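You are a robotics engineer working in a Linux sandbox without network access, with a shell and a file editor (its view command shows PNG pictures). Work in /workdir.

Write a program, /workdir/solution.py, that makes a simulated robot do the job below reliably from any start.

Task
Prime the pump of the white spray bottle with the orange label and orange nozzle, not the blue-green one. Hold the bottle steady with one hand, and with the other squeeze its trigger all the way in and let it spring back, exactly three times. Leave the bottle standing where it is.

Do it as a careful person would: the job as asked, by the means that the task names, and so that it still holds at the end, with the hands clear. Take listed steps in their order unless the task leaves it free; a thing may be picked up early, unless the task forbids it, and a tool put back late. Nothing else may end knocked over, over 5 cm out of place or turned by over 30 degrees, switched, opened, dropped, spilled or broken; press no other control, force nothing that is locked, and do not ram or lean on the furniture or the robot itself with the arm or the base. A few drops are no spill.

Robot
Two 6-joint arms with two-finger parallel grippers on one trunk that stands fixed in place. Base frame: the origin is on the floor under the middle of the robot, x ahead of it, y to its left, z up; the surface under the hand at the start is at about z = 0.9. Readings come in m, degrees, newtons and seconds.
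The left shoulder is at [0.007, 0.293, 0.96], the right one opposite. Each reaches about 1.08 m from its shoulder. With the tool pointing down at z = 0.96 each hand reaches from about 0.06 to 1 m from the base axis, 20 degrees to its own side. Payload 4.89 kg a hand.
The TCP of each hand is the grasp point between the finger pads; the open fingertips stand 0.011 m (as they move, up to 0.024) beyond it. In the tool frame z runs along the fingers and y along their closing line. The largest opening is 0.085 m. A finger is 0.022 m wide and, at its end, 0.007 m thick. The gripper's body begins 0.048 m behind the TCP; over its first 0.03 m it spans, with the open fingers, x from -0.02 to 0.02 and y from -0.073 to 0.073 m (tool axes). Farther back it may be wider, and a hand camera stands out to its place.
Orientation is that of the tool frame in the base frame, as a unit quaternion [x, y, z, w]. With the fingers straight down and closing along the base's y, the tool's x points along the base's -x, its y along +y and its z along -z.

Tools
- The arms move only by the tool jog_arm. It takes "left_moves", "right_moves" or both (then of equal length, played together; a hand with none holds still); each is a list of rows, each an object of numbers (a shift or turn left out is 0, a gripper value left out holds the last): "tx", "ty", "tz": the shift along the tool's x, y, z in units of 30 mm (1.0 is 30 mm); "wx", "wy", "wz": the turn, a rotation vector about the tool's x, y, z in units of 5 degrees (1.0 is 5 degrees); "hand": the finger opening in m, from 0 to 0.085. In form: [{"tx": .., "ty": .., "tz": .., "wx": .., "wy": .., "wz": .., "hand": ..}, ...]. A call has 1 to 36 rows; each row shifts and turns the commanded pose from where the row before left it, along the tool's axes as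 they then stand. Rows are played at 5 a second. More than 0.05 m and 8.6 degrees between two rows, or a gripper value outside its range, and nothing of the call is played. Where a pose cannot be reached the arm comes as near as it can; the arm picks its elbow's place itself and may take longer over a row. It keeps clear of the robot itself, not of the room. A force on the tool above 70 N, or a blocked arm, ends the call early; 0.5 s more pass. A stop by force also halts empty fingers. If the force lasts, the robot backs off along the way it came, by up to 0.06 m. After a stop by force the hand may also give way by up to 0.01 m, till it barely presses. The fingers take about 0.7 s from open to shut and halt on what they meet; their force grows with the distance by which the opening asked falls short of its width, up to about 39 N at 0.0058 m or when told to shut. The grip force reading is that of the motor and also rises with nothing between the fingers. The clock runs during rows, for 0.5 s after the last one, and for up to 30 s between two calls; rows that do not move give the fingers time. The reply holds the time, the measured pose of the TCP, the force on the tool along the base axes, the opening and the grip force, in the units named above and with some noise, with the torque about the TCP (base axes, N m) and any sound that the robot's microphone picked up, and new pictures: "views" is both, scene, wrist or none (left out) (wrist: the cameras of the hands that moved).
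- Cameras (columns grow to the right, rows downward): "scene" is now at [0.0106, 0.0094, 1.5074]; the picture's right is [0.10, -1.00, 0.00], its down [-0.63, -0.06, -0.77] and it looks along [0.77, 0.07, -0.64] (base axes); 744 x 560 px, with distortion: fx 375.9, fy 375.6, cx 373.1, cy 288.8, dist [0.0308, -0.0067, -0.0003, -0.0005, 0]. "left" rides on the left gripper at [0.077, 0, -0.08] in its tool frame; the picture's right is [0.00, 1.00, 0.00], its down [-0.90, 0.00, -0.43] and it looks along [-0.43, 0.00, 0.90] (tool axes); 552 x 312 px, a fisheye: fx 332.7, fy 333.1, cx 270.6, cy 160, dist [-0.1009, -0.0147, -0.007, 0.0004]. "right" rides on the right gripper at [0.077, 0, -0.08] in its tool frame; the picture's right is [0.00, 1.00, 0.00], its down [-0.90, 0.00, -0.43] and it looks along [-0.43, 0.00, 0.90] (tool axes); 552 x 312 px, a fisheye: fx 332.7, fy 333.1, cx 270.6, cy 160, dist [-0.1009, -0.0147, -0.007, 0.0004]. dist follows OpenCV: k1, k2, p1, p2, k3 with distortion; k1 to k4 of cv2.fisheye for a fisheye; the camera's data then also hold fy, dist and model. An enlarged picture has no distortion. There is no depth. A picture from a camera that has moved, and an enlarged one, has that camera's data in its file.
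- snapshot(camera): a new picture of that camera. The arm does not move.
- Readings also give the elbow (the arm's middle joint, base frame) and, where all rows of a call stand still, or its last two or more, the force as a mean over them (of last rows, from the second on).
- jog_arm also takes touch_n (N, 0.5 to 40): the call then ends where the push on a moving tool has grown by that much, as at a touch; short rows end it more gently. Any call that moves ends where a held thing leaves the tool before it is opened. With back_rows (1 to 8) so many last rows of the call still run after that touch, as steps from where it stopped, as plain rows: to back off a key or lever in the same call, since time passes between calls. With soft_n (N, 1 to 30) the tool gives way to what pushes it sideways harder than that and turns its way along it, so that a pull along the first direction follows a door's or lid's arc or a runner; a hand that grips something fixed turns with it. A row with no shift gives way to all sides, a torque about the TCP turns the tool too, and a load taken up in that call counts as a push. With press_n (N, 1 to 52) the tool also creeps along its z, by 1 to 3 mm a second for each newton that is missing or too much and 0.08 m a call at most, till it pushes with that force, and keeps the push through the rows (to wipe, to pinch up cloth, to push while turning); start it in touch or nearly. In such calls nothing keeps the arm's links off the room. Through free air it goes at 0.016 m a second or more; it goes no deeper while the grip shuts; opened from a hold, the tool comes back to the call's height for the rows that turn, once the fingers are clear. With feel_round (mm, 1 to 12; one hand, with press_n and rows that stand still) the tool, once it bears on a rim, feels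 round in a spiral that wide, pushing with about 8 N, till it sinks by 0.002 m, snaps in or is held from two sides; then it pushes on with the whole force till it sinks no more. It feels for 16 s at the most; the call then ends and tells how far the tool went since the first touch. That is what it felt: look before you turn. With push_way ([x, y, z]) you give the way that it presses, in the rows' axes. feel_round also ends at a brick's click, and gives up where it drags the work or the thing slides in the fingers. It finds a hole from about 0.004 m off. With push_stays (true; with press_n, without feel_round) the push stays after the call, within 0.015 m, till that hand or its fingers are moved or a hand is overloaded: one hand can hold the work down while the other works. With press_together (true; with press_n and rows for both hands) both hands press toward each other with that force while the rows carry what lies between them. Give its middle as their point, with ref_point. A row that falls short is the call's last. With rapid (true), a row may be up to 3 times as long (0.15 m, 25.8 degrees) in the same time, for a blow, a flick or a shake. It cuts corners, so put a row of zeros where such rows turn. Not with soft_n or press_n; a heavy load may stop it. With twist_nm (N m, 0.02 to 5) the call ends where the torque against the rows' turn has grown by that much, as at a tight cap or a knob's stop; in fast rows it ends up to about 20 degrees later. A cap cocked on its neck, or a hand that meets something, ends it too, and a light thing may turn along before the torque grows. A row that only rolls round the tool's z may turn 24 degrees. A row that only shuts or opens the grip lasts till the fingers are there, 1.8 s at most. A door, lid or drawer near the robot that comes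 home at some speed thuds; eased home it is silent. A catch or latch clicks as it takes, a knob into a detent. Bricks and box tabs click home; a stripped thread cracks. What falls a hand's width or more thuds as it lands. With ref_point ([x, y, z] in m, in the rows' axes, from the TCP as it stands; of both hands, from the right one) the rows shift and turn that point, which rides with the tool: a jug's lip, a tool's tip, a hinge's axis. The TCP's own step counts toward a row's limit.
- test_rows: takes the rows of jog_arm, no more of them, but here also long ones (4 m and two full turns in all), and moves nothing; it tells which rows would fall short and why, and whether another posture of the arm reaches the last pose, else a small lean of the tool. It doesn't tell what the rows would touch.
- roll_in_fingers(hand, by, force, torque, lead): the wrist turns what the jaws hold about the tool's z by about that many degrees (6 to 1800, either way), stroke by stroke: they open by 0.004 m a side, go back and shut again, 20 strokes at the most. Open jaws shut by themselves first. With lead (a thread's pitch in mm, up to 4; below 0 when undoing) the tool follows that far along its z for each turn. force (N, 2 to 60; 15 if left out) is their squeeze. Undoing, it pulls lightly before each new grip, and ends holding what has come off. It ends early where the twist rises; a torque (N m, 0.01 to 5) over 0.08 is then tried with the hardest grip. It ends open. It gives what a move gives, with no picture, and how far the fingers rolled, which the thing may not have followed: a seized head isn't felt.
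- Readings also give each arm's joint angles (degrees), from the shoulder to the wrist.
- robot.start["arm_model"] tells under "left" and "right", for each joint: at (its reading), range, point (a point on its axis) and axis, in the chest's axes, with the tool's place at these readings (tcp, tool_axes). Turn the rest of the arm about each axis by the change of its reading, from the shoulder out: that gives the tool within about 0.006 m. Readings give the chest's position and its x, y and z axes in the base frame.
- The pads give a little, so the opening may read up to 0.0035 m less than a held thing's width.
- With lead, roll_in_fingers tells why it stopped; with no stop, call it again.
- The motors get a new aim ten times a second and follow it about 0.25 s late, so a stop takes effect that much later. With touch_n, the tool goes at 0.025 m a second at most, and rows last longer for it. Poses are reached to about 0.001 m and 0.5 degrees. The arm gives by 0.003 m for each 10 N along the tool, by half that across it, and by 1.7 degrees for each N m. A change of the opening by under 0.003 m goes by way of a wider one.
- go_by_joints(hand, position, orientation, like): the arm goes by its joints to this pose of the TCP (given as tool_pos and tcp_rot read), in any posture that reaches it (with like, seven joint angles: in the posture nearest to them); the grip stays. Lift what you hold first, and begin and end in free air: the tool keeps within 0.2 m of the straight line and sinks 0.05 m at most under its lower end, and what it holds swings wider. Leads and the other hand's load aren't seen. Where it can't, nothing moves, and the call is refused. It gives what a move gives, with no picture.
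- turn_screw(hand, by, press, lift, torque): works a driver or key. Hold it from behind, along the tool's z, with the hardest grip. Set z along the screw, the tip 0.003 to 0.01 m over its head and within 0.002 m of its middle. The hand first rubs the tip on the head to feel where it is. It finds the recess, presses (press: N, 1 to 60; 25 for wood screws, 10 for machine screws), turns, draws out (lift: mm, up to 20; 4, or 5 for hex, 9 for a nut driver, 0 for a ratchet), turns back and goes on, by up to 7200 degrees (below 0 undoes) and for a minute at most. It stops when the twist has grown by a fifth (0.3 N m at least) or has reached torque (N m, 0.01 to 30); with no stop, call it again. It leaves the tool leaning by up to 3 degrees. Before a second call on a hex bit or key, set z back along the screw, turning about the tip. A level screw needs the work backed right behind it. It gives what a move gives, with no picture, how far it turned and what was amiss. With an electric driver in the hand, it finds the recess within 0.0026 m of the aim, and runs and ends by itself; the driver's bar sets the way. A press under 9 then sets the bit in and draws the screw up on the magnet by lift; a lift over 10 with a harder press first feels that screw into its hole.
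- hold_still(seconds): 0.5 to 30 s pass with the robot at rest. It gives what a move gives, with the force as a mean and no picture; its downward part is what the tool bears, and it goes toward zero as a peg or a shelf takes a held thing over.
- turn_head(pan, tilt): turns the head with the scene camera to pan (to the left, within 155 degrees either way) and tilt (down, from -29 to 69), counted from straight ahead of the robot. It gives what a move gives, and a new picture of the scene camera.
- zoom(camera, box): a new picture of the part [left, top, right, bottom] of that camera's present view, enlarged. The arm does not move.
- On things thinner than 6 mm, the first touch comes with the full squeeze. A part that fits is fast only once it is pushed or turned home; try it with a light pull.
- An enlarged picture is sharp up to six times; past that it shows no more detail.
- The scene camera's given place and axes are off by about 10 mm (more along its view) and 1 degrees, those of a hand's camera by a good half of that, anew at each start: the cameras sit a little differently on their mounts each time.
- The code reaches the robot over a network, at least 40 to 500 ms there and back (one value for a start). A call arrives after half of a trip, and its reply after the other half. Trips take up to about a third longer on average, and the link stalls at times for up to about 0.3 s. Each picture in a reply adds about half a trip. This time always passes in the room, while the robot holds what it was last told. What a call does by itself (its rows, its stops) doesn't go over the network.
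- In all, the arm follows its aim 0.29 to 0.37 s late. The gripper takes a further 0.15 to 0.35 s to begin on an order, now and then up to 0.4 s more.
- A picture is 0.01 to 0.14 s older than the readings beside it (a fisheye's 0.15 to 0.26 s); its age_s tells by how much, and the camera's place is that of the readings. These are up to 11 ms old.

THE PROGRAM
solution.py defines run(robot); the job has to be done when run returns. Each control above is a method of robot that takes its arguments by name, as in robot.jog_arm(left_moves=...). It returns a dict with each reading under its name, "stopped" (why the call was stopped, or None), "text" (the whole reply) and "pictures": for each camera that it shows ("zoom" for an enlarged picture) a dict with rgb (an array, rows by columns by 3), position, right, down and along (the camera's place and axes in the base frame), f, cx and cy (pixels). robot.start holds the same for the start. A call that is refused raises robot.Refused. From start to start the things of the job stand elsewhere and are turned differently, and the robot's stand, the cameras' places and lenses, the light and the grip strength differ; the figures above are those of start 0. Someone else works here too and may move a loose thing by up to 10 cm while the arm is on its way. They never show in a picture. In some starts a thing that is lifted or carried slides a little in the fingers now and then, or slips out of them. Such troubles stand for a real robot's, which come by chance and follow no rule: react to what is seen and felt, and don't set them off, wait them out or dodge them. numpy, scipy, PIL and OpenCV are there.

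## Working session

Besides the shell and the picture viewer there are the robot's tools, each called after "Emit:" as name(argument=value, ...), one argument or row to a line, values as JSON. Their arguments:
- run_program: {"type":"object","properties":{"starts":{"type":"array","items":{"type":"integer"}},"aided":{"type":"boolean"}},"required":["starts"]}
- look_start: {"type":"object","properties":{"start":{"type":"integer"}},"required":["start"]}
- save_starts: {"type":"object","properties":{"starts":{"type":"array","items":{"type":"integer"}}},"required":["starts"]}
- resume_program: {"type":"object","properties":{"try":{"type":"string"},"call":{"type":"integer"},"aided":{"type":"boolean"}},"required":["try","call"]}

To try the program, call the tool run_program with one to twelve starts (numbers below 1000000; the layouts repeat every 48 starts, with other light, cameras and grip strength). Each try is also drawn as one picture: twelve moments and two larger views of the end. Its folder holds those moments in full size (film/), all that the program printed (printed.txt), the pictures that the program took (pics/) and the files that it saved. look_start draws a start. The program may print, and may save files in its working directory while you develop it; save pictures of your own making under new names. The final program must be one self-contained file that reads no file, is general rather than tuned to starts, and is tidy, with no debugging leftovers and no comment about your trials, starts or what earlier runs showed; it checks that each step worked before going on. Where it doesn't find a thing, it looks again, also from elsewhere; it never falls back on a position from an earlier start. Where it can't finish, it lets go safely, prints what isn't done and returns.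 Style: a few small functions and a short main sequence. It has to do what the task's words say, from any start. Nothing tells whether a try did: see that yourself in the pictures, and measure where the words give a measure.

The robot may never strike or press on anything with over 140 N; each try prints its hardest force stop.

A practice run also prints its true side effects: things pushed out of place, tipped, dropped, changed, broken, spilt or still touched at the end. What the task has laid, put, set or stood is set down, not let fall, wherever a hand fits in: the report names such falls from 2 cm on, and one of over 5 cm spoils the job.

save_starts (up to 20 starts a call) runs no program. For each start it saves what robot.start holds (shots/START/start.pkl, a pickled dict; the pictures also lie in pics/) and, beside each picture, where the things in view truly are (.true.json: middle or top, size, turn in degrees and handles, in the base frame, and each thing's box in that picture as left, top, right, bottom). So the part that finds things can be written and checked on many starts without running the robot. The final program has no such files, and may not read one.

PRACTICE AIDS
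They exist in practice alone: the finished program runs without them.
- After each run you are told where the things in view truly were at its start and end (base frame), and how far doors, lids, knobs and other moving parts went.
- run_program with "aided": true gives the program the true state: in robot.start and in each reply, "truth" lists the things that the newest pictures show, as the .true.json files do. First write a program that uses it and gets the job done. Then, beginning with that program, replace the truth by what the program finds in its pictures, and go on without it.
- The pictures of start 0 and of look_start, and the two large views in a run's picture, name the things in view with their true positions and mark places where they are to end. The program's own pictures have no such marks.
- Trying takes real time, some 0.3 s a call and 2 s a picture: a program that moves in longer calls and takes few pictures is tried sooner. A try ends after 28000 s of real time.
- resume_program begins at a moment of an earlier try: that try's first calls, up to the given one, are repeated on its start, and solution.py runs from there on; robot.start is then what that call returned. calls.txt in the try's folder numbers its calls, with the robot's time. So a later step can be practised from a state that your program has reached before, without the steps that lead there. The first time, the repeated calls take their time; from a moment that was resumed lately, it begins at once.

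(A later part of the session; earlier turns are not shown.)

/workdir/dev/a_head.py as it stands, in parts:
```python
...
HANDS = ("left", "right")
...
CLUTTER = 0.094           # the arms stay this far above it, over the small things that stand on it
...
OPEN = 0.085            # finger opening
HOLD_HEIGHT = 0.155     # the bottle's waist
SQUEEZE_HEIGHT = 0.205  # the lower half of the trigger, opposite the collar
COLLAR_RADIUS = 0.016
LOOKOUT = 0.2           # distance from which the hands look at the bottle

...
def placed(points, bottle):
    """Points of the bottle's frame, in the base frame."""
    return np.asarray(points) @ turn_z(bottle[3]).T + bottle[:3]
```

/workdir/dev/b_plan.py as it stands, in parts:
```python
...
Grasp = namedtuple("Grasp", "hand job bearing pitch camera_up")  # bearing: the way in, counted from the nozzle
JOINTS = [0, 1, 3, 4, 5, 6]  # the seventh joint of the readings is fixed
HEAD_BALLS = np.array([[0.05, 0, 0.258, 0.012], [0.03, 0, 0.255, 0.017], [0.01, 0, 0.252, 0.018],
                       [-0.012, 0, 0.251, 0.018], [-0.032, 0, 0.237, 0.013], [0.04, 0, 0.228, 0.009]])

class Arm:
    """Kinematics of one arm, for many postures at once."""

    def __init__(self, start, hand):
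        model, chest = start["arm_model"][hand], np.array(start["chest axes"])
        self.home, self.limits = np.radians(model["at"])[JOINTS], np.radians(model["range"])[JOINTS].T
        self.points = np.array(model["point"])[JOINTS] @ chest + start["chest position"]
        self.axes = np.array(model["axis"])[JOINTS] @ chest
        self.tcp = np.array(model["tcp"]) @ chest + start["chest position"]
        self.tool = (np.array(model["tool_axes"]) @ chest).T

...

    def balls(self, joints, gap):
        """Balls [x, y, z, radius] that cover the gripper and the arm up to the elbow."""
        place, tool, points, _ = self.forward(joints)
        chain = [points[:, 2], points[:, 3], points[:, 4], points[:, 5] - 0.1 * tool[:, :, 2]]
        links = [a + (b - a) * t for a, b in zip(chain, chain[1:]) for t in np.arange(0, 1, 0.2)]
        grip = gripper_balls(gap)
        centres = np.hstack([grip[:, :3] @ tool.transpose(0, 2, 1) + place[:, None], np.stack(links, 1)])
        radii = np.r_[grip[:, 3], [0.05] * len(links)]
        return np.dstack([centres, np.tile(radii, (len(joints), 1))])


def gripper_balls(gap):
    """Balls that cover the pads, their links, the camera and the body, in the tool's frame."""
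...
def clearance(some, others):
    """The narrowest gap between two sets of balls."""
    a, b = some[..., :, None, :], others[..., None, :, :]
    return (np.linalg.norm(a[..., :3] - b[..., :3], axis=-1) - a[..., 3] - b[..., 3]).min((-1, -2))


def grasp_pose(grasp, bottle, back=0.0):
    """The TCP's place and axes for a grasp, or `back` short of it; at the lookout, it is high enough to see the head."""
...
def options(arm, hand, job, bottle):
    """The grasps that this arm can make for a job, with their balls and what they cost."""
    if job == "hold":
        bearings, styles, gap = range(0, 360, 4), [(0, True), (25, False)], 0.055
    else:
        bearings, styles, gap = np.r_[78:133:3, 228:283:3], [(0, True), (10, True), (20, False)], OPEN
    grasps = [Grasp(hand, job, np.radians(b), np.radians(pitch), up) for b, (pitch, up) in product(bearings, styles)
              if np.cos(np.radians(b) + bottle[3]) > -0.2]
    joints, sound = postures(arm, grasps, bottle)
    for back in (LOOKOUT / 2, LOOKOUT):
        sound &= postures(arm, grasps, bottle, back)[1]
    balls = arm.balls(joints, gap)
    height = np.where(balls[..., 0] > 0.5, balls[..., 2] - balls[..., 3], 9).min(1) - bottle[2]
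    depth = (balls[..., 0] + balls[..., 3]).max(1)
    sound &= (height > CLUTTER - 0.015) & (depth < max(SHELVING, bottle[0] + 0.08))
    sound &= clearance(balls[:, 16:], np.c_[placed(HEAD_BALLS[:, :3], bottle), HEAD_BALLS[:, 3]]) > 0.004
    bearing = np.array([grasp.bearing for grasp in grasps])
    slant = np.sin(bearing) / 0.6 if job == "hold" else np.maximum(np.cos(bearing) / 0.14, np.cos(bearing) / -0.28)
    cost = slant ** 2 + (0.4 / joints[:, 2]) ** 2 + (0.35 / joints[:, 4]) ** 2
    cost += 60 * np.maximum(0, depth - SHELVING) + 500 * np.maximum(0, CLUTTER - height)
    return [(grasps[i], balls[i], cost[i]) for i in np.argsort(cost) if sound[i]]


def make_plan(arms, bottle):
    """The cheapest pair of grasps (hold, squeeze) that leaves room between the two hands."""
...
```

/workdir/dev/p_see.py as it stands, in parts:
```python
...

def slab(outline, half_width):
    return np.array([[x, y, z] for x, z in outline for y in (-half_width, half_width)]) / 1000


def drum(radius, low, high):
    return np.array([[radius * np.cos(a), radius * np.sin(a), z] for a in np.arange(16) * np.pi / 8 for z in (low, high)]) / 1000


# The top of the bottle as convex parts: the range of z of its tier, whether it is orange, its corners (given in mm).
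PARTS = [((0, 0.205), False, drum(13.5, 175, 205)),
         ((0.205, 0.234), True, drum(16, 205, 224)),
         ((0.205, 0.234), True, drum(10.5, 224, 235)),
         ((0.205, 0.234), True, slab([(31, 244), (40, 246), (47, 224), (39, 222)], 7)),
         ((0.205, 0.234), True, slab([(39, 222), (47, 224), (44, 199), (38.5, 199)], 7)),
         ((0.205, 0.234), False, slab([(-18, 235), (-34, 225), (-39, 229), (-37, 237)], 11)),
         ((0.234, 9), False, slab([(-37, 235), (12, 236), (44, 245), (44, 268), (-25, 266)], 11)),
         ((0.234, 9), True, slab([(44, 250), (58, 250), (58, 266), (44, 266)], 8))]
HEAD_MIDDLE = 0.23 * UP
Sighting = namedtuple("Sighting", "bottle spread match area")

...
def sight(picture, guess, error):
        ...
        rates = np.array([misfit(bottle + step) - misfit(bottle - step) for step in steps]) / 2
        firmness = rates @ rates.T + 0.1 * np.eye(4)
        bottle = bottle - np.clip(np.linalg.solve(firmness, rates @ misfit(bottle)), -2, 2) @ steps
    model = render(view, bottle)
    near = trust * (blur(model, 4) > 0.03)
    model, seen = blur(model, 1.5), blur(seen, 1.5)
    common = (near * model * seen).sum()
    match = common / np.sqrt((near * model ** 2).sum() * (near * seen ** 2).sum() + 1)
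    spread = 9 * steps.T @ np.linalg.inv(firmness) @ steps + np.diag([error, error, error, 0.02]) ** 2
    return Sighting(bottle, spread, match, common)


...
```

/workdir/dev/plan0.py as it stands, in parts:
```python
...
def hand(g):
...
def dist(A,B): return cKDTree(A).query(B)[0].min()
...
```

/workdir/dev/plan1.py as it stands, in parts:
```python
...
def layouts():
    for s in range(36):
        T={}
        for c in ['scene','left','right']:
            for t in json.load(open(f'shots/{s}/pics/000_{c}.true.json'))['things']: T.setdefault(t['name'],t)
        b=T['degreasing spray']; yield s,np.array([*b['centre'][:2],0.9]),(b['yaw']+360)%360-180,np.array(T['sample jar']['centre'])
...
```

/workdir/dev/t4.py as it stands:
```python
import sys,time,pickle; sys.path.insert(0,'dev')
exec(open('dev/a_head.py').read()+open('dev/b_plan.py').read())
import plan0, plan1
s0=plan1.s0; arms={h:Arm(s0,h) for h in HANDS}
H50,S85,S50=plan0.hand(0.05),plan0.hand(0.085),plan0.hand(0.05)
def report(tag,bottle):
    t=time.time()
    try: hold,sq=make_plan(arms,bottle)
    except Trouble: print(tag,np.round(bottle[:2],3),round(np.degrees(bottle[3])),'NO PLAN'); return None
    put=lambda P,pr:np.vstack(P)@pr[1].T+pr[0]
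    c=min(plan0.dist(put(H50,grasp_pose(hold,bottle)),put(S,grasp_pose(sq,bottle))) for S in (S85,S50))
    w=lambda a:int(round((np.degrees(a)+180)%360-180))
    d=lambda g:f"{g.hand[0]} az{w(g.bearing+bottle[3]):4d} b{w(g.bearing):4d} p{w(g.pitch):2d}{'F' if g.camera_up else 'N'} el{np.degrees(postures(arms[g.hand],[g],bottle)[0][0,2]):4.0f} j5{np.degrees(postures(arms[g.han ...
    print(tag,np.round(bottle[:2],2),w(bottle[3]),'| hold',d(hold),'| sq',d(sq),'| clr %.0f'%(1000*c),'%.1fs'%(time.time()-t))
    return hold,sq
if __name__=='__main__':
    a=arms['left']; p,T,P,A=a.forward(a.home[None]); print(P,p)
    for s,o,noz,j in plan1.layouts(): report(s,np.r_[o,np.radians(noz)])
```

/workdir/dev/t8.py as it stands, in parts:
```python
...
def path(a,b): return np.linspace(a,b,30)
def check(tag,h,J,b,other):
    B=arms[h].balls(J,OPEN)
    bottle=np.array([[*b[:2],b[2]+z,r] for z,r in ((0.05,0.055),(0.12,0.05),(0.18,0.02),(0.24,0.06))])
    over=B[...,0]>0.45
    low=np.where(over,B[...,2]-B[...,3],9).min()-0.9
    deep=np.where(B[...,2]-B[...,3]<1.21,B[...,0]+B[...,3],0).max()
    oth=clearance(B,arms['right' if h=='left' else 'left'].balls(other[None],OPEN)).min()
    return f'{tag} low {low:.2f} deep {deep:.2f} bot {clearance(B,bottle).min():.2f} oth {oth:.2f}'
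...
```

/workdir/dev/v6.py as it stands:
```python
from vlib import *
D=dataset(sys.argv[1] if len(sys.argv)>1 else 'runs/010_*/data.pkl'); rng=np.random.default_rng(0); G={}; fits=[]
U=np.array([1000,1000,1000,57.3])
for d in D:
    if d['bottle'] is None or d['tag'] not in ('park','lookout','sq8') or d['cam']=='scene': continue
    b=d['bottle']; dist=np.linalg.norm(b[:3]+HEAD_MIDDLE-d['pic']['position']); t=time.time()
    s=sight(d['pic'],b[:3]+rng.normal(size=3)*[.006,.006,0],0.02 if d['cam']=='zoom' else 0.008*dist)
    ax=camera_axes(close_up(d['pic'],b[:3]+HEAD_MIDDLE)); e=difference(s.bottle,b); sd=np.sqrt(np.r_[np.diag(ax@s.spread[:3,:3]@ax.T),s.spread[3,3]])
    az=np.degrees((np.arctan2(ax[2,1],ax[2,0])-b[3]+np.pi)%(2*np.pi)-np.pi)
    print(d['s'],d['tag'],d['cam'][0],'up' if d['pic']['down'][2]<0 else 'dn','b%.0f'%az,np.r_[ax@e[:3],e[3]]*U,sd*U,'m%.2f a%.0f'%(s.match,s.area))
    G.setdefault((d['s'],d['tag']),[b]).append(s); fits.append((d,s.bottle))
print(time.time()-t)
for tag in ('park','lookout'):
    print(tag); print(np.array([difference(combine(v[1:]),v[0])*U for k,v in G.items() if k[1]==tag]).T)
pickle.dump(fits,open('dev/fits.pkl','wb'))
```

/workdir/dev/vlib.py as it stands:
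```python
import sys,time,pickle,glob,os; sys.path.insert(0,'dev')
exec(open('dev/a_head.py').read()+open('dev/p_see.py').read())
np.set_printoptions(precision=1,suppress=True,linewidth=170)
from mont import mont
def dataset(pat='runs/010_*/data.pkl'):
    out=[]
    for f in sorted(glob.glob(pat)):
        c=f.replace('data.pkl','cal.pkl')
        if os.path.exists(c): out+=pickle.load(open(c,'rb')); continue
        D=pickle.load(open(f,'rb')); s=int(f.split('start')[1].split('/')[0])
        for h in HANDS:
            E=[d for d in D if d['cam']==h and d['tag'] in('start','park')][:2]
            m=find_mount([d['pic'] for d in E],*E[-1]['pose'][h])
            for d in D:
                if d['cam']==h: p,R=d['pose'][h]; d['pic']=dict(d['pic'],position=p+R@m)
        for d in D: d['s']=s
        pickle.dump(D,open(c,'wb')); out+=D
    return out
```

```bash
cd /workdir; python3 - <<'EOF'
import re
s=open('dev/p_see.py').read()
i=s.index('def slab'); j=s.index('HEAD_MIDDLE =')
model='''def slab(outline, half_width):
    return np.array([[x, y, z] for x, z in outline for y in (-half_width, half_width)]) / 1000


def drum(radius, low, high):
    return np.array([[radius * np.cos(a), radius * np.sin(a), z] for a in np.arange(16) * np.pi / 8 for z in (low, high)]) / 1000


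# The top of the bottle as convex parts: the heights of its tier, whether it is orange, and its corners (in mm).
NECK = (0, 0.207), False, drum(13.8, 175, 207)
COLLAR = (0.207, 0.237), True, drum(16, 207, 225)
STEM = (0.207, 0.237), True, drum(10.7, 225, 237.5)
LEVER = (0.207, 0.237), True, slab([(32.5, 243), (39.5, 246), (46.5, 222), (40.5, 220)], 6.2)
TRIGGER = (0.207, 0.237), True, slab([(40.5, 220), (46.5, 222), (44, 200.5), (39, 200.5)], 6.2)
TAIL = (0.207, 0.237), False, slab([(-16, 237.5), (-35, 225), (-39, 229), (-37, 238)], 11.5)
HEAD = (0.237, 1), False, slab([(-37, 237.5), (12.5, 238.5), (44.5, 248), (44.5, 268.5), (-25, 266.5)], 11.5)
NOZZLE = (0.237, 1), True, slab([(44.5, 251.5), (58, 251.5), (58, 264.5), (44.5, 264.5)], 7)
PARTS = NECK, COLLAR, STEM, LEVER, TRIGGER, TAIL, HEAD, NOZZLE
'''
s=s[:i]+s[j:]
s=s.replace('''    spread = 9 * steps.T @ np.linalg.inv(firmness) @ steps + np.diag([error, error, error, 0.02]) ** 2
''','''    spread = 9 * steps.T @ np.linalg.inv(firmness) @ steps + np.diag([error, error, error, 0.02]) ** 2
    spread[:3, :3] += np.outer(view["along"], view["along"]) * (0.1 * (view["f"] / 1000) ** 2) ** 2  # blur shrinks far things
''')
open('dev/p_see.py','w').write(s)
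a=open('dev/a_head.py').read()
a=a.replace('COLLAR_RADIUS = 0.016\n','')+'\n\n'+model
open('dev/a_head.py','w').write(a)
b=open('dev/b_plan.py').read()
i=b.index('HEAD_BALLS ='); j=b.index('\n\nclass Arm')
b=b[:i]+b[j:]
b=b.replace('''    sound &= clearance(balls[:, 16:], np.c_[placed(HEAD_BALLS[:, :3], bottle), HEAD_BALLS[:, 3]]) > 0.004
''','''    corners = placed(np.vstack([TAIL[2], HEAD[2], NOZZLE[2]]), bottle)
    room = clearance(balls, np.pad(corners, ((0, 0), (0, 1))))
    sound &= room > 0
''')
b=b.replace('''500 * np.maximum(0, CLUTTER - height)''','''500 * np.maximum(0, CLUTTER - height) + 500 * np.maximum(0, 0.004 - room)''')
open('dev/b_plan.py','w').write(b)
EOF
python3 dev/v6.py | tail -10; cat > dev/t9.py <<'EOF'
import sys; sys.path.insert(0,'dev')
from t4 import *
np.set_printoptions(precision=0,suppress=True,linewidth=200)
C=np.vstack([TAIL[2], HEAD[2], NOZZLE[2]]); b=np.zeros(4)
from scipy.spatial import cKDTree
T=np.vstack([np.linspace(TAIL[2][i],TAIL[2][j],12) for i in range(8) for j in range(i)])
B=np.arange(54,100,6); print(B)
for p,up in ((0,1),(10,1),(10,0),(15,0),(20,0)):
    r=[];q=[]
    for bb in B:
        P,R=grasp_pose(Grasp('l','squeeze',np.radians(bb),np.radians(p),up),b); G=gripper_balls(OPEN); G=np.c_[G[:,:3]@R.T+P,G[:,3]]
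        r.append(clearance(G,np.pad(C,((0,0),(0,1))))); q.append(min(plan0.dist(np.vstack(plan0.hand(g))@R.T+P,T) for g in (0.085,0.065,0.05)))
    print(p,up,np.array(r)*1000,np.array(q)*1000)
L={s:np.r_[o,np.radians(noz)] for s,o,noz,j in plan1.layouts()}
for s in (20,26,1,7,28): 
  report(s,L[s])
  for h in HANDS:
    for job in ('hold','squeeze'):
        O=options(arms[h],h,job,L[s]); d={}
        for g,_,c in O: d.setdefault((round(np.degrees(g.pitch)),g.camera_up),[]).append(int(round((np.degrees(g.bearing+L[s][3])+180)%360-180)))
        print('    ',h,job,{k:(min(v),max(v)) for k,v in d.items()})
EOF
python3 dev/t9.py
```

```text
park
[[ 2.7 -0.2 -1.6  0.9 -1.8 -3.8  1.9 -1.3  6.8  0.6]
 [-4.1  1.5 -1.1  0.8 -5.  -1.1 -2.8 -1.5 -8.3 -2.7]
 [-0.2 -0.9  3.1 -2.5 -1.4  2.  -1.7 -2.6 -0.3  0.8]
 [ 0.5  0.9 -1.1 -1.2  0.3 -0.3  1.1  0.9  0.5  0.2]]
lookout
[[-0.3 -1.6  1.  -1.   2.6 -0.6 -1.2 -0.6 -2.6 -2.1]
 [ 3.1 -1.6  2.9  2.5 -0.3  1.3 -2.6 -1.8  2.   0.8]
 [ 0.5  0.6 -0.5  0.6  1.   0.3  0.4  1.6  1.1  1.2]
 [-1.8 -1.4 -0.4  0.1  0.6  0.3 -1.4 -0.8  0.8  0.8]]
[54 60 66 72 78 84 90 96]
0 1 [4. 5. 6. 6. 7. 8. 8. 7.] [1. 1. 1. 2. 3. 8. 9. 9.]
10 1 [-2. -1.  2.  1.  3.  6.  6.  7.] [0. 1. 1. 1. 1. 4. 8. 9.]
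10 0 [-2. -1.  2.  1.  3.  6.  6.  7.] [0. 1. 1. 1. 1. 4. 8. 9.]
15 0 [-4. -4.  1. -1.  1.  4.  5.  6.] [0. 1. 0. 1. 1. 1. 6. 8.]
20 0 [-2. -5. -0. -2. -2.  2.  4.  6.] [0. 0. 1. 0. 1. 1. 4. 7.]
20 [ 1. -0.] -88 NO PLAN
     left hold {(25, False): (-52, -8)}
     left squeeze {}
     right hold {(0, True): (-16, 52), (25, False): (-36, 76)}
     right squeeze {(20, False): (-7, 44), (0, True): (-10, 44), (10, True): (2, 35)}
26 [ 1. -0.] 12 NO PLAN
     left hold {(0, True): (-48, -12), (25, False): (-76, 8)}
     left squeeze {}
     right hold {(0, True): (-28, 52), (25, False): (-48, 80)}
     right squeeze {}
1 [ 1. -0.] -52 | hold l az -60 b  -8 p25N el  24 j5  50 | sq r az  56 b 108 p20N el  55 j5  36 | clr 13 0.5s
     left hold {(25, False): (-68, 0)}
     left squeeze {}
     right hold {(0, True): (-28, 52), (25, False): (-48, 80)}
     right squeeze {(0, True): (26, 53), (20, False): (29, 80), (10, True): (26, 47)}
7 [ 1. -0.] -173 | hold r az  35 b-152 p 0F el  48 j5 -56 | sq l az -50 b 123 p20N el  18 j5  59 | clr 18 0.5s
     left hold {(25, False): (-49, -17)}
     left squeeze {(20, False): (-53, -41)}
     right hold {(0, True): (-25, 51), (25, False): (-45, 79)}
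     right squeeze {(20, False): (-47, 79)}
28 [ 1. -0.] 133 | hold l az -43 b-176 p 0F el  21 j5 -65 | sq r az  43 b -90 p10F el  35 j5 -49 | clr 14 0.5s
     left hold {(0, True): (-47, -15), (25, False): (-75, 5)}
     left squeeze {(20, False): (1, 7)}
     right hold {(0, True): (-31, 53), (25, False): (-47, 81)}
     right squeeze {(20, False): (1, 52), (0, True): (1, 55), (10, True): (1, 52)}
```

```bash
cd /workdir; sed -i 's/^HOLD_HEIGHT = 0.155 /HOLD_HEIGHT = 0.154 /; s/^SQUEEZE_HEIGHT = 0.205 /SQUEEZE_HEIGHT = 0.202 /' dev/a_head.py; python3 - <<'EOF'
b=open('dev/b_plan.py').read()
b=b.replace('''[(0, True), (10, True), (20, False)], OPEN''','''[(0, True), (10, True), (11, False), (20, False)], 0.06''')
b=b.replace('np.r_[78:133:3, 228:283:3]','np.r_[75:133:3, 228:286:3]')
open('dev/b_plan.py','w').write(b)
EOF
sed -i 's/G=gripper_balls(OPEN)/G=gripper_balls(0.06)/' dev/t9.py; cat >> dev/t9.py <<'EOF'
print('hand-hand for start 20')
r=np.radians; b=L[20]
for hz in (0.133,0.123):
 for haz in (-52,-44):
  for saz,sp,su in ((44,20,0),(44,11,0),(44,0,1),(32,11,0),(20,11,0)):
    h=Grasp('left','hold',r(haz)-b[3],r(25),False); s=Grasp('right','squeeze',r(saz)-b[3],r(sp),su)
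    P,R=grasp_pose(h,b); P=P+[0,0,hz-0.133]; Q,S=grasp_pose(s,b)
    bl=lambda g,P,R:np.c_[gripper_balls(g)[:,:3]@R.T+P,gripper_balls(g)[:,3]]
    print(hz,haz,saz,sp,su,round(1000*clearance(bl(0.06,P,R),bl(0.06,Q,S))),[round(1000*plan0.dist(np.vstack(plan0.hand(0.06))@R.T+P,np.vstack(X)@S.T+Q)) for X in (S85,S50)])
EOF
python3 dev/t9.py
```

```text
[54 60 66 72 78 84 90 96]
0 1 [ 2.  3.  1.  2.  5. 10. 12. 13.] [ 4.  4.  4.  4.  5.  9. 12. 12.]
10 1 [-6. -2. -2. -3.  0.  5. 11. 12.] [ 1.  1.  0.  0.  1.  5.  9. 12.]
10 0 [-6. -2. -2. -3.  0.  5. 11. 12.] [ 1.  1.  0.  0.  1.  5.  9. 12.]
15 0 [-8. -4. -2. -5. -2.  3.  9. 12.] [ 0.  1.  1.  0.  1.  3.  7. 11.]
20 0 [-5. -4. -1. -5. -3.  2.  7. 11.] [1. 1. 1. 1. 1. 1. 5. 9.]
20 [ 1. -0.] -88 | hold l az -48 b  40 p25N el  19 j5  61 | sq r az  35 b 123 p11N el  55 j5  59 | clr 5 0.6s
     left hold {(25, False): (-52, -8)}
     left squeeze {}
     right hold {(0, True): (-16, 52), (25, False): (-36, 76)}
     right squeeze {(11, False): (-7, 44), (20, False): (-4, 44), (0, True): (-13, 44), (10, True): (2, 35)}
26 [ 1. -0.] 12 NO PLAN
     left hold {(0, True): (-48, -12), (25, False): (-76, 8)}
     left squeeze {}
     right hold {(0, True): (-28, 52), (25, False): (-48, 80)}
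     right squeeze {}
1 [ 1. -0.] -52 | hold l az -52 b   0 p25N el  30 j5  58 | sq r az  41 b  93 p20N el  62 j5  52 | clr 9 0.5s
     left hold {(25, False): (-68, 0)}
     left squeeze {}
     right hold {(0, True): (-28, 52), (25, False): (-48, 80)}
     right squeeze {(20, False): (32, 80), (11, False): (29, 56), (0, True): (23, 53), (10, True): (26, 47)}
7 [ 1. -0.] -173 | hold r az  27 b-160 p 0F el  52 j5 -66 | sq l az -50 b 123 p20N el  18 j5  59 | clr 8 0.6s
     left hold {(25, False): (-49, -17)}
     left squeeze {(20, False): (-53, -41), (11, False): (-53, -41)}
     right hold {(0, True): (-25, 51), (25, False): (-45, 79)}
     right squeeze {(20, False): (-47, 79), (11, False): (-41, 55)}
28 [ 1. -0.] 133 | hold l az -39 b-172 p 0F el  24 j5 -70 | sq r az  46 b -87 p20N el  66 j5  49 | clr 9 0.5s
     left hold {(0, True): (-47, -15), (25, False): (-75, 5)}
     left squeeze {(20, False): (1, 10), (11, False): (1, 7)}
     right hold {(0, True): (-31, 53), (25, False): (-47, 81)}
     right squeeze {(20, False): (1, 49), (11, False): (1, 52), (0, True): (1, 55), (10, True): (1, 52)}
hand-hand for start 20
0.133 -52 44 20 0 13 [8, 19]
0.133 -52 44 11 0 13 [7, 19]
0.133 -52 44 0 1 13 [7, 14]
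0.133 -52 32 11 0 13 [5, 11]
0.133 -52 20 11 0 0 [1, 2]
0.133 -44 44 20 0 11 [5, 15]
0.133 -44 44 11 0 11 [5, 16]
0.133 -44 44 0 1 10 [6, 11]
0.133 -44 32 11 0 5 [3, 4]
0.133 -44 20 11 0 -7 [1, 1]
0.123 -52 44 20 0 13 [4, 21]
0.123 -52 44 11 0 13 [5, 21]
0.123 -52 44 0 1 13 [4, 21]
0.123 -52 32 11 0 13 [4, 13]
0.123 -52 20 11 0 1 [3, 1]
0.123 -44 44 20 0 11 [3, 18]
0.123 -44 44 11 0 11 [3, 19]
0.123 -44 44 0 1 11 [4, 20]
0.123 -44 32 11 0 7 [2, 6]
0.123 -44 20 11 0 -7 [1, 0]
```

```bash
cd /workdir; python3 - <<'EOF'
b=open('dev/b_plan.py').read()
b=b.replace('''(20, False)], 0.06''','''(20, False)], (OPEN, 0.06)''').replace('''(25, False)], 0.055''','''(25, False)], (0.055,)''').replace('styles, gap =','styles, gaps =')
b=b.replace('balls = arm.balls(joints, gap)','balls = arm.balls(joints, gaps)').replace('def balls(self, joints, gap):','def balls(self, joints, gaps):').replace('grip = gripper_balls(gap)','grip = np.vstack([gripper_balls(gap) for gap in gaps])')
b=b.replace('cover the gripper and the arm up to the elbow','cover the gripper at these openings and the arm up to the elbow')
b=b.replace('sound &= room > 0\n','sound &= room > -0.004  # the balls overstate the finger links\n').replace('500 * np.maximum(0, 0.004 - room)','500 * np.maximum(0, 0.006 - room)')
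open('dev/b_plan.py','w').write(b)
EOF
sed -i 's/balls(J,OPEN)/balls(J,[OPEN])/; s/balls(other\[None\],OPEN)/balls(other[None],[OPEN])/' dev/t8.py
python3 dev/t4.py | tail -36 | cut -c1-120 > dev/plans.txt & 
cat > dev/t10.py <<'EOF'
import sys; sys.path.insert(0,'dev')
from t4 import *
H=np.arange(-180,180,10)
for xy in eval(sys.argv[1]):
    row=''
    for h in H:
        try: hold,sq=make_plan(arms,np.r_[xy,0.9,np.radians(h)]); row+=hold.hand[0] if hold.camera_up else hold.hand[0].upper()
        except Trouble: row+='.'
    print(xy,row,flush=True)
EOF
python3 dev/t10.py "[(0.6,-0.1),(0.55,0.0),(0.62,0.15),(0.62,-0.25),(0.9,-0.2),(0.95,-0.12),(0.975,-0.12),(1.0,-0.1)]"; wait; cat dev/plans.txt
```

```text
(0.6, -0.1) rrrrrrrlllllllllllrrrrrrrrrlllllllll
(0.55, 0.0) lrrrrrrrlllllllllllrrrrrrrrrrlllllll
(0.62, 0.15) llrrrrrrrrllllllllllrrrrrrrrrrrlllll
(0.62, -0.25) rrrllllllllllllllrrlrrrrrRlllllllllr
(0.9, -0.2) rrrrrrrrlllllllllll.rrrrrrrrrrllllll
(0.95, -0.12) rrrrrrrrlllllllllll.rrrrrrrrrrllllll
(0.975, -0.12) rrrrrrrr.LLLLLLLLLL..rrrrrrrrrr..LLr
(1.0, -0.1) rrrrrrrr..LLLLLLLL.....rrrrrrrr....L
0 [ 0.68 -0.05] -1 | hold r az  11 b  12 p 0F el 102 j5-103 | sq l az -91 b -90 p20N el  84 j5  22 | clr 17 0.6s
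1 [ 0.96 -0.12] -52 | hold l az -60 b  -8 p25N el  24 j5  50 | sq r az  56 b 108 p20N el  55 j5  36 | clr 13 0.7s
2 [ 0.87 -0.14] 155 | hold l az -29 b 176 p 0F el  47 j5 -87 | sq r az  62 b -93 p20N el  78 j5  31 | clr 13 0.6s
3 [ 0.82 -0.17] -65 | hold l az -49 b  16 p 0F el  54 j5 -64 | sq r az  25 b  90 p20N el  99 j5  68 | clr 14 0.5s
4 [ 0.63 -0.15] 86 | hold l az -70 b-156 p 0F el  84 j5 -41 | sq r az   5 b -81 p 0F el 110 j5-105 | clr 3 1.6s
5 [ 0.73 -0.06] -76 | hold l az -60 b  16 p 0F el  81 j5 -43 | sq r az  14 b  90 p20N el 105 j5  94 | clr 14 0.5s
6 [ 0.85 -0.02] 122 | hold l az -58 b-180 p 0F el  58 j5 -40 | sq r az  32 b -90 p20N el  82 j5  73 | clr 12 0.5s
7 [ 0.98 -0.13] -173 | hold r az  31 b-156 p 0F el  50 j5 -61 | sq l az -50 b 123 p20N el  18 j5  59 | clr 14 0.8s
8 [0.7  0.03] -153 | hold r az  31 b-176 p 0F el  94 j5 -82 | sq l az -63 b  90 p20N el 104 j5  38 | clr 14 0.6s
9 [ 0.65 -0.  ] 169 | hold l az -15 b 176 p 0F el 101 j5-105 | sq r az  76 b -93 p20N el 106 j5  28 | clr 13 0.6s
10 [ 0.89 -0.04] 114 | hold l az -66 b-180 p 0F el  35 j5 -32 | sq r az  24 b -90 p20N el  76 j5  81 | clr 12 0.6s
11 [ 0.72 -0.08] -163 | hold r az  21 b-176 p 0F el 101 j5 -84 | sq l az -73 b  90 p20N el  88 j5  36 | clr 14 0.6s
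12 [ 0.61 -0.1 ] 82 | hold r az  38 b -44 p 0F el 119 j5 -58 | sq l az -26 b-108 p11N el 107 j5  99 | clr 12 2.3s
13 [0.71 0.1 ] 89 | hold r az  69 b -20 p 0F el  75 j5 -36 | sq l az  -4 b -93 p20N el 109 j5 105 | clr 14 1.8s
14 [ 0.83 -0.02] 30 | hold r az  42 b  12 p 0F el  75 j5 -58 | sq l az -63 b -93 p20N el  73 j5  39 | clr 17 0.6s
15 [ 0.85 -0.2 ] 135 | hold l az -49 b 176 p 0F el  38 j5 -65 | sq r az  45 b -90 p20N el  91 j5  43 | clr 14 0.6s
16 [ 0.84 -0.21] 53 | hold r az  37 b -16 p 0F el  86 j5 -46 | sq l az -37 b -90 p20N el  53 j5  82 | clr 14 1.2s
17 [ 0.75 -0.05] 155 | hold l az -29 b 176 p 0F el  84 j5 -84 | sq r az  65 b -90 p20N el  95 j5  34 | clr 14 0.6s
18 [ 0.75 -0.02] -148 | hold r az  36 b-176 p 0F el  91 j5 -68 | sq l az -58 b  90 p20N el  93 j5  47 | clr 14 0.7s
19 [0.66 0.11] -79 | hold l az -43 b  36 p 0F el 111 j5 -47 | sq r az  29 b 108 p20N el  98 j5  93 | clr 16 0.8s
20 [ 0.995 -0.098] -88 NO PLAN
21 [ 0.67 -0.02] 109 | hold l az -59 b-168 p 0F el  95 j5 -41 | sq r az  22 b -87 p10F el  90 j5 -93 | clr 6 0.8s
22 [ 0.79 -0.05] 61 | hold r az  45 b -16 p 0F el  83 j5 -52 | sq l az -29 b -90 p20N el  85 j5  82 | clr 14 1.3s
23 [ 0.86 -0.04] 13 | hold r az  25 b  12 p 0F el  74 j5 -79 | sq l az -77 b -90 p20N el  56 j5  28 | clr 17 0.5s
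24 [0.72 0.  ] -177 | hold r az   7 b-176 p 0F el  87 j5-113 | sq l az -84 b  93 p20N el  90 j5  23 | clr 13 0.7s
25 [ 0.73 -0.07] -13 | hold l az -25 b -12 p 0F el  84 j5 -93 | sq r az  77 b  90 p20N el  92 j5  23 | clr 17 0.6s
26 [ 0.95 -0.11] 12 | hold r az  12 b   0 p 0F el  60 j5 -89 | sq l az -66 b -78 p20N el  12 j5  41 | clr 12 0.8s
27 [ 0.66 -0.05] -134 | hold r az  50 b-176 p 0F el 106 j5 -46 | sq l az -44 b  90 p20N el 106 j5  70 | clr 14 1.0s
28 [ 0.94 -0.11] 133 | hold l az -43 b-176 p 0F el  21 j5 -65 | sq r az  43 b -90 p20N el  67 j5  52 | clr 11 0.6s
29 [ 0.74 -0.04] -119 | hold r az  53 b 172 p 0F el  90 j5 -42 | sq l az -29 b  90 p11N el  95 j5  85 | clr 9 1.5s
30 [ 0.88 -0.14] -53 | hold l az -37 b  16 p 0F el  42 j5 -76 | sq r az  37 b  90 p20N el  82 j5  55 | clr 14 0.5s
31 [0.76 0.02] -11 | hold l az -23 b -12 p 0F el  90 j5 -86 | sq r az  79 b  90 p20N el  80 j5  26 | clr 17 0.5s
32 [ 0.78 -0.07] -84 | hold l az -64 b  20 p 0F el  66 j5 -38 | sq r az   9 b  93 p20N el  96 j5  99 | clr 14 0.5s
33 [0.73 0.02] -172 | hold r az  12 b-176 p 0F el  88 j5-107 | sq l az -79 b  93 p20N el  93 j5  25 | clr 13 0.8s
34 [ 0.77 -0.04] -59 | hold l az -43 b  16 p 0F el  81 j5 -63 | sq r az  31 b  90 p20N el  97 j5  73 | clr 14 0.8s
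35 [0.65 0.04] 98 | hold r az  62 b -36 p 0F el  95 j5 -40 | sq l az -10 b-108 p20N el 113 j5 106 | clr 16 2.8s
```

```bash
cd /workdir; cat > dev/t11.py <<'EOF'
import sys; sys.path.insert(0,'dev')
from t4 import *
from scipy.spatial import cKDTree
L={s:np.r_[o,np.radians(noz)] for s,o,noz,j in plan1.layouts()}
w=lambda a:int(round((np.degrees(a)+180)%360-180))
for b in (L[20],np.r_[1.0,-0.1,.9,np.radians(-100)],np.r_[1.0,-0.1,.9,np.radians(150)],np.r_[0.975,-0.12,.9,np.radians(135)],L[4]):
    R=[]
    for hh,sh in (HANDS,HANDS[::-1]):
        S=options(arms[sh],sh,'squeeze',b)
        for (h,hb,hc),(s,sb,sc) in product(options(arms[hh],hh,'hold',b),S): R.append((clearance(hb,sb),h,s))
    R.sort(key=lambda r:-r[0]); print(b)
    for c,h,s in R[:3]:
        hp,sp=grasp_pose(h,b),grasp_pose(s,b); out=[]
        for X in (S85,S50):
            A=np.vstack(plan0.hand(0.06)); Bq=np.vstack(X)
            d,i=cKDTree(A@hp[1].T+hp[0]).query(Bq@sp[1].T+sp[0]); k=d.argmin(); out.append((round(d[k]*1000),A[i[k]].round(3).tolist(),Bq[k].round(3).tolist()))
        print('  ',round(c*1000),h.hand,w(h.bearing+b[3]),w(h.bearing),w(h.pitch),'|',w(s.bearing+b[3]),w(s.bearing),w(s.pitch),s.camera_up,min(out))
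EOF
python3 dev/t11.py
```

```text
[ 0.995 -0.098  0.9   -1.536]
   4 left -52 36 25 | 44 132 0 True (7, [-0.049, -0.011, -0.079], [0.011, -0.056, 0.011])
   3 left -52 36 25 | 44 132 11 False (7, [-0.049, -0.011, -0.079], [-0.011, 0.056, 0.011])
   3 left -52 36 25 | 44 132 20 False (8, [-0.049, -0.017, -0.079], [-0.011, 0.056, 0.001])
[ 1.    -0.1    0.9   -1.745]
   -2 left -48 52 25 | 32 132 20 False (2, [-0.055, -0.017, -0.079], [-0.011, 0.056, -0.016])
   -3 left -48 52 25 | 32 132 11 False (3, [-0.049, -0.017, -0.079], [-0.011, 0.056, -0.01])
   -3 left -48 52 25 | 32 132 10 True (3, [-0.049, -0.017, -0.079], [0.011, -0.056, -0.01])
[ 1.    -0.1    0.9    2.618]
   0 left -50 160 25 | 72 -78 20 False (3, [-0.044, -0.017, -0.079], [-0.011, 0.049, 0.011])
   -2 left -50 160 25 | 69 -81 20 False (2, [-0.044, -0.017, -0.079], [-0.011, 0.049, 0.011])
   -4 left -46 164 25 | 72 -78 20 False (1, [-0.038, -0.017, -0.079], [-0.006, 0.049, 0.011])
[ 0.975 -0.12   0.9    2.356]
   -7 left -57 168 25 | 57 -78 11 False (1, [-0.033, -0.017, -0.084], [0.0, 0.056, 0.011])
   -8 left -57 168 25 | 57 -78 20 False (2, [-0.038, -0.011, -0.079], [-0.006, 0.049, 0.011])
   -9 left -57 168 25 | 54 -81 0 True (1, [-0.038, -0.011, -0.079], [0.0, -0.049, 0.011])
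[ 0.633 -0.146  0.9    1.501]
   23 right 98 12 25 | -46 -132 0 True (24, [-0.02, 0.023, -0.041], [-0.011, 0.038, 0.021])
   22 right 98 12 25 | -46 -132 10 True (21, [-0.02, 0.026, -0.036], [-0.011, 0.038, 0.021])
   22 right 98 12 25 | -46 -132 11 False (21, [-0.02, 0.026, -0.036], [0.011, -0.038, 0.021])
```

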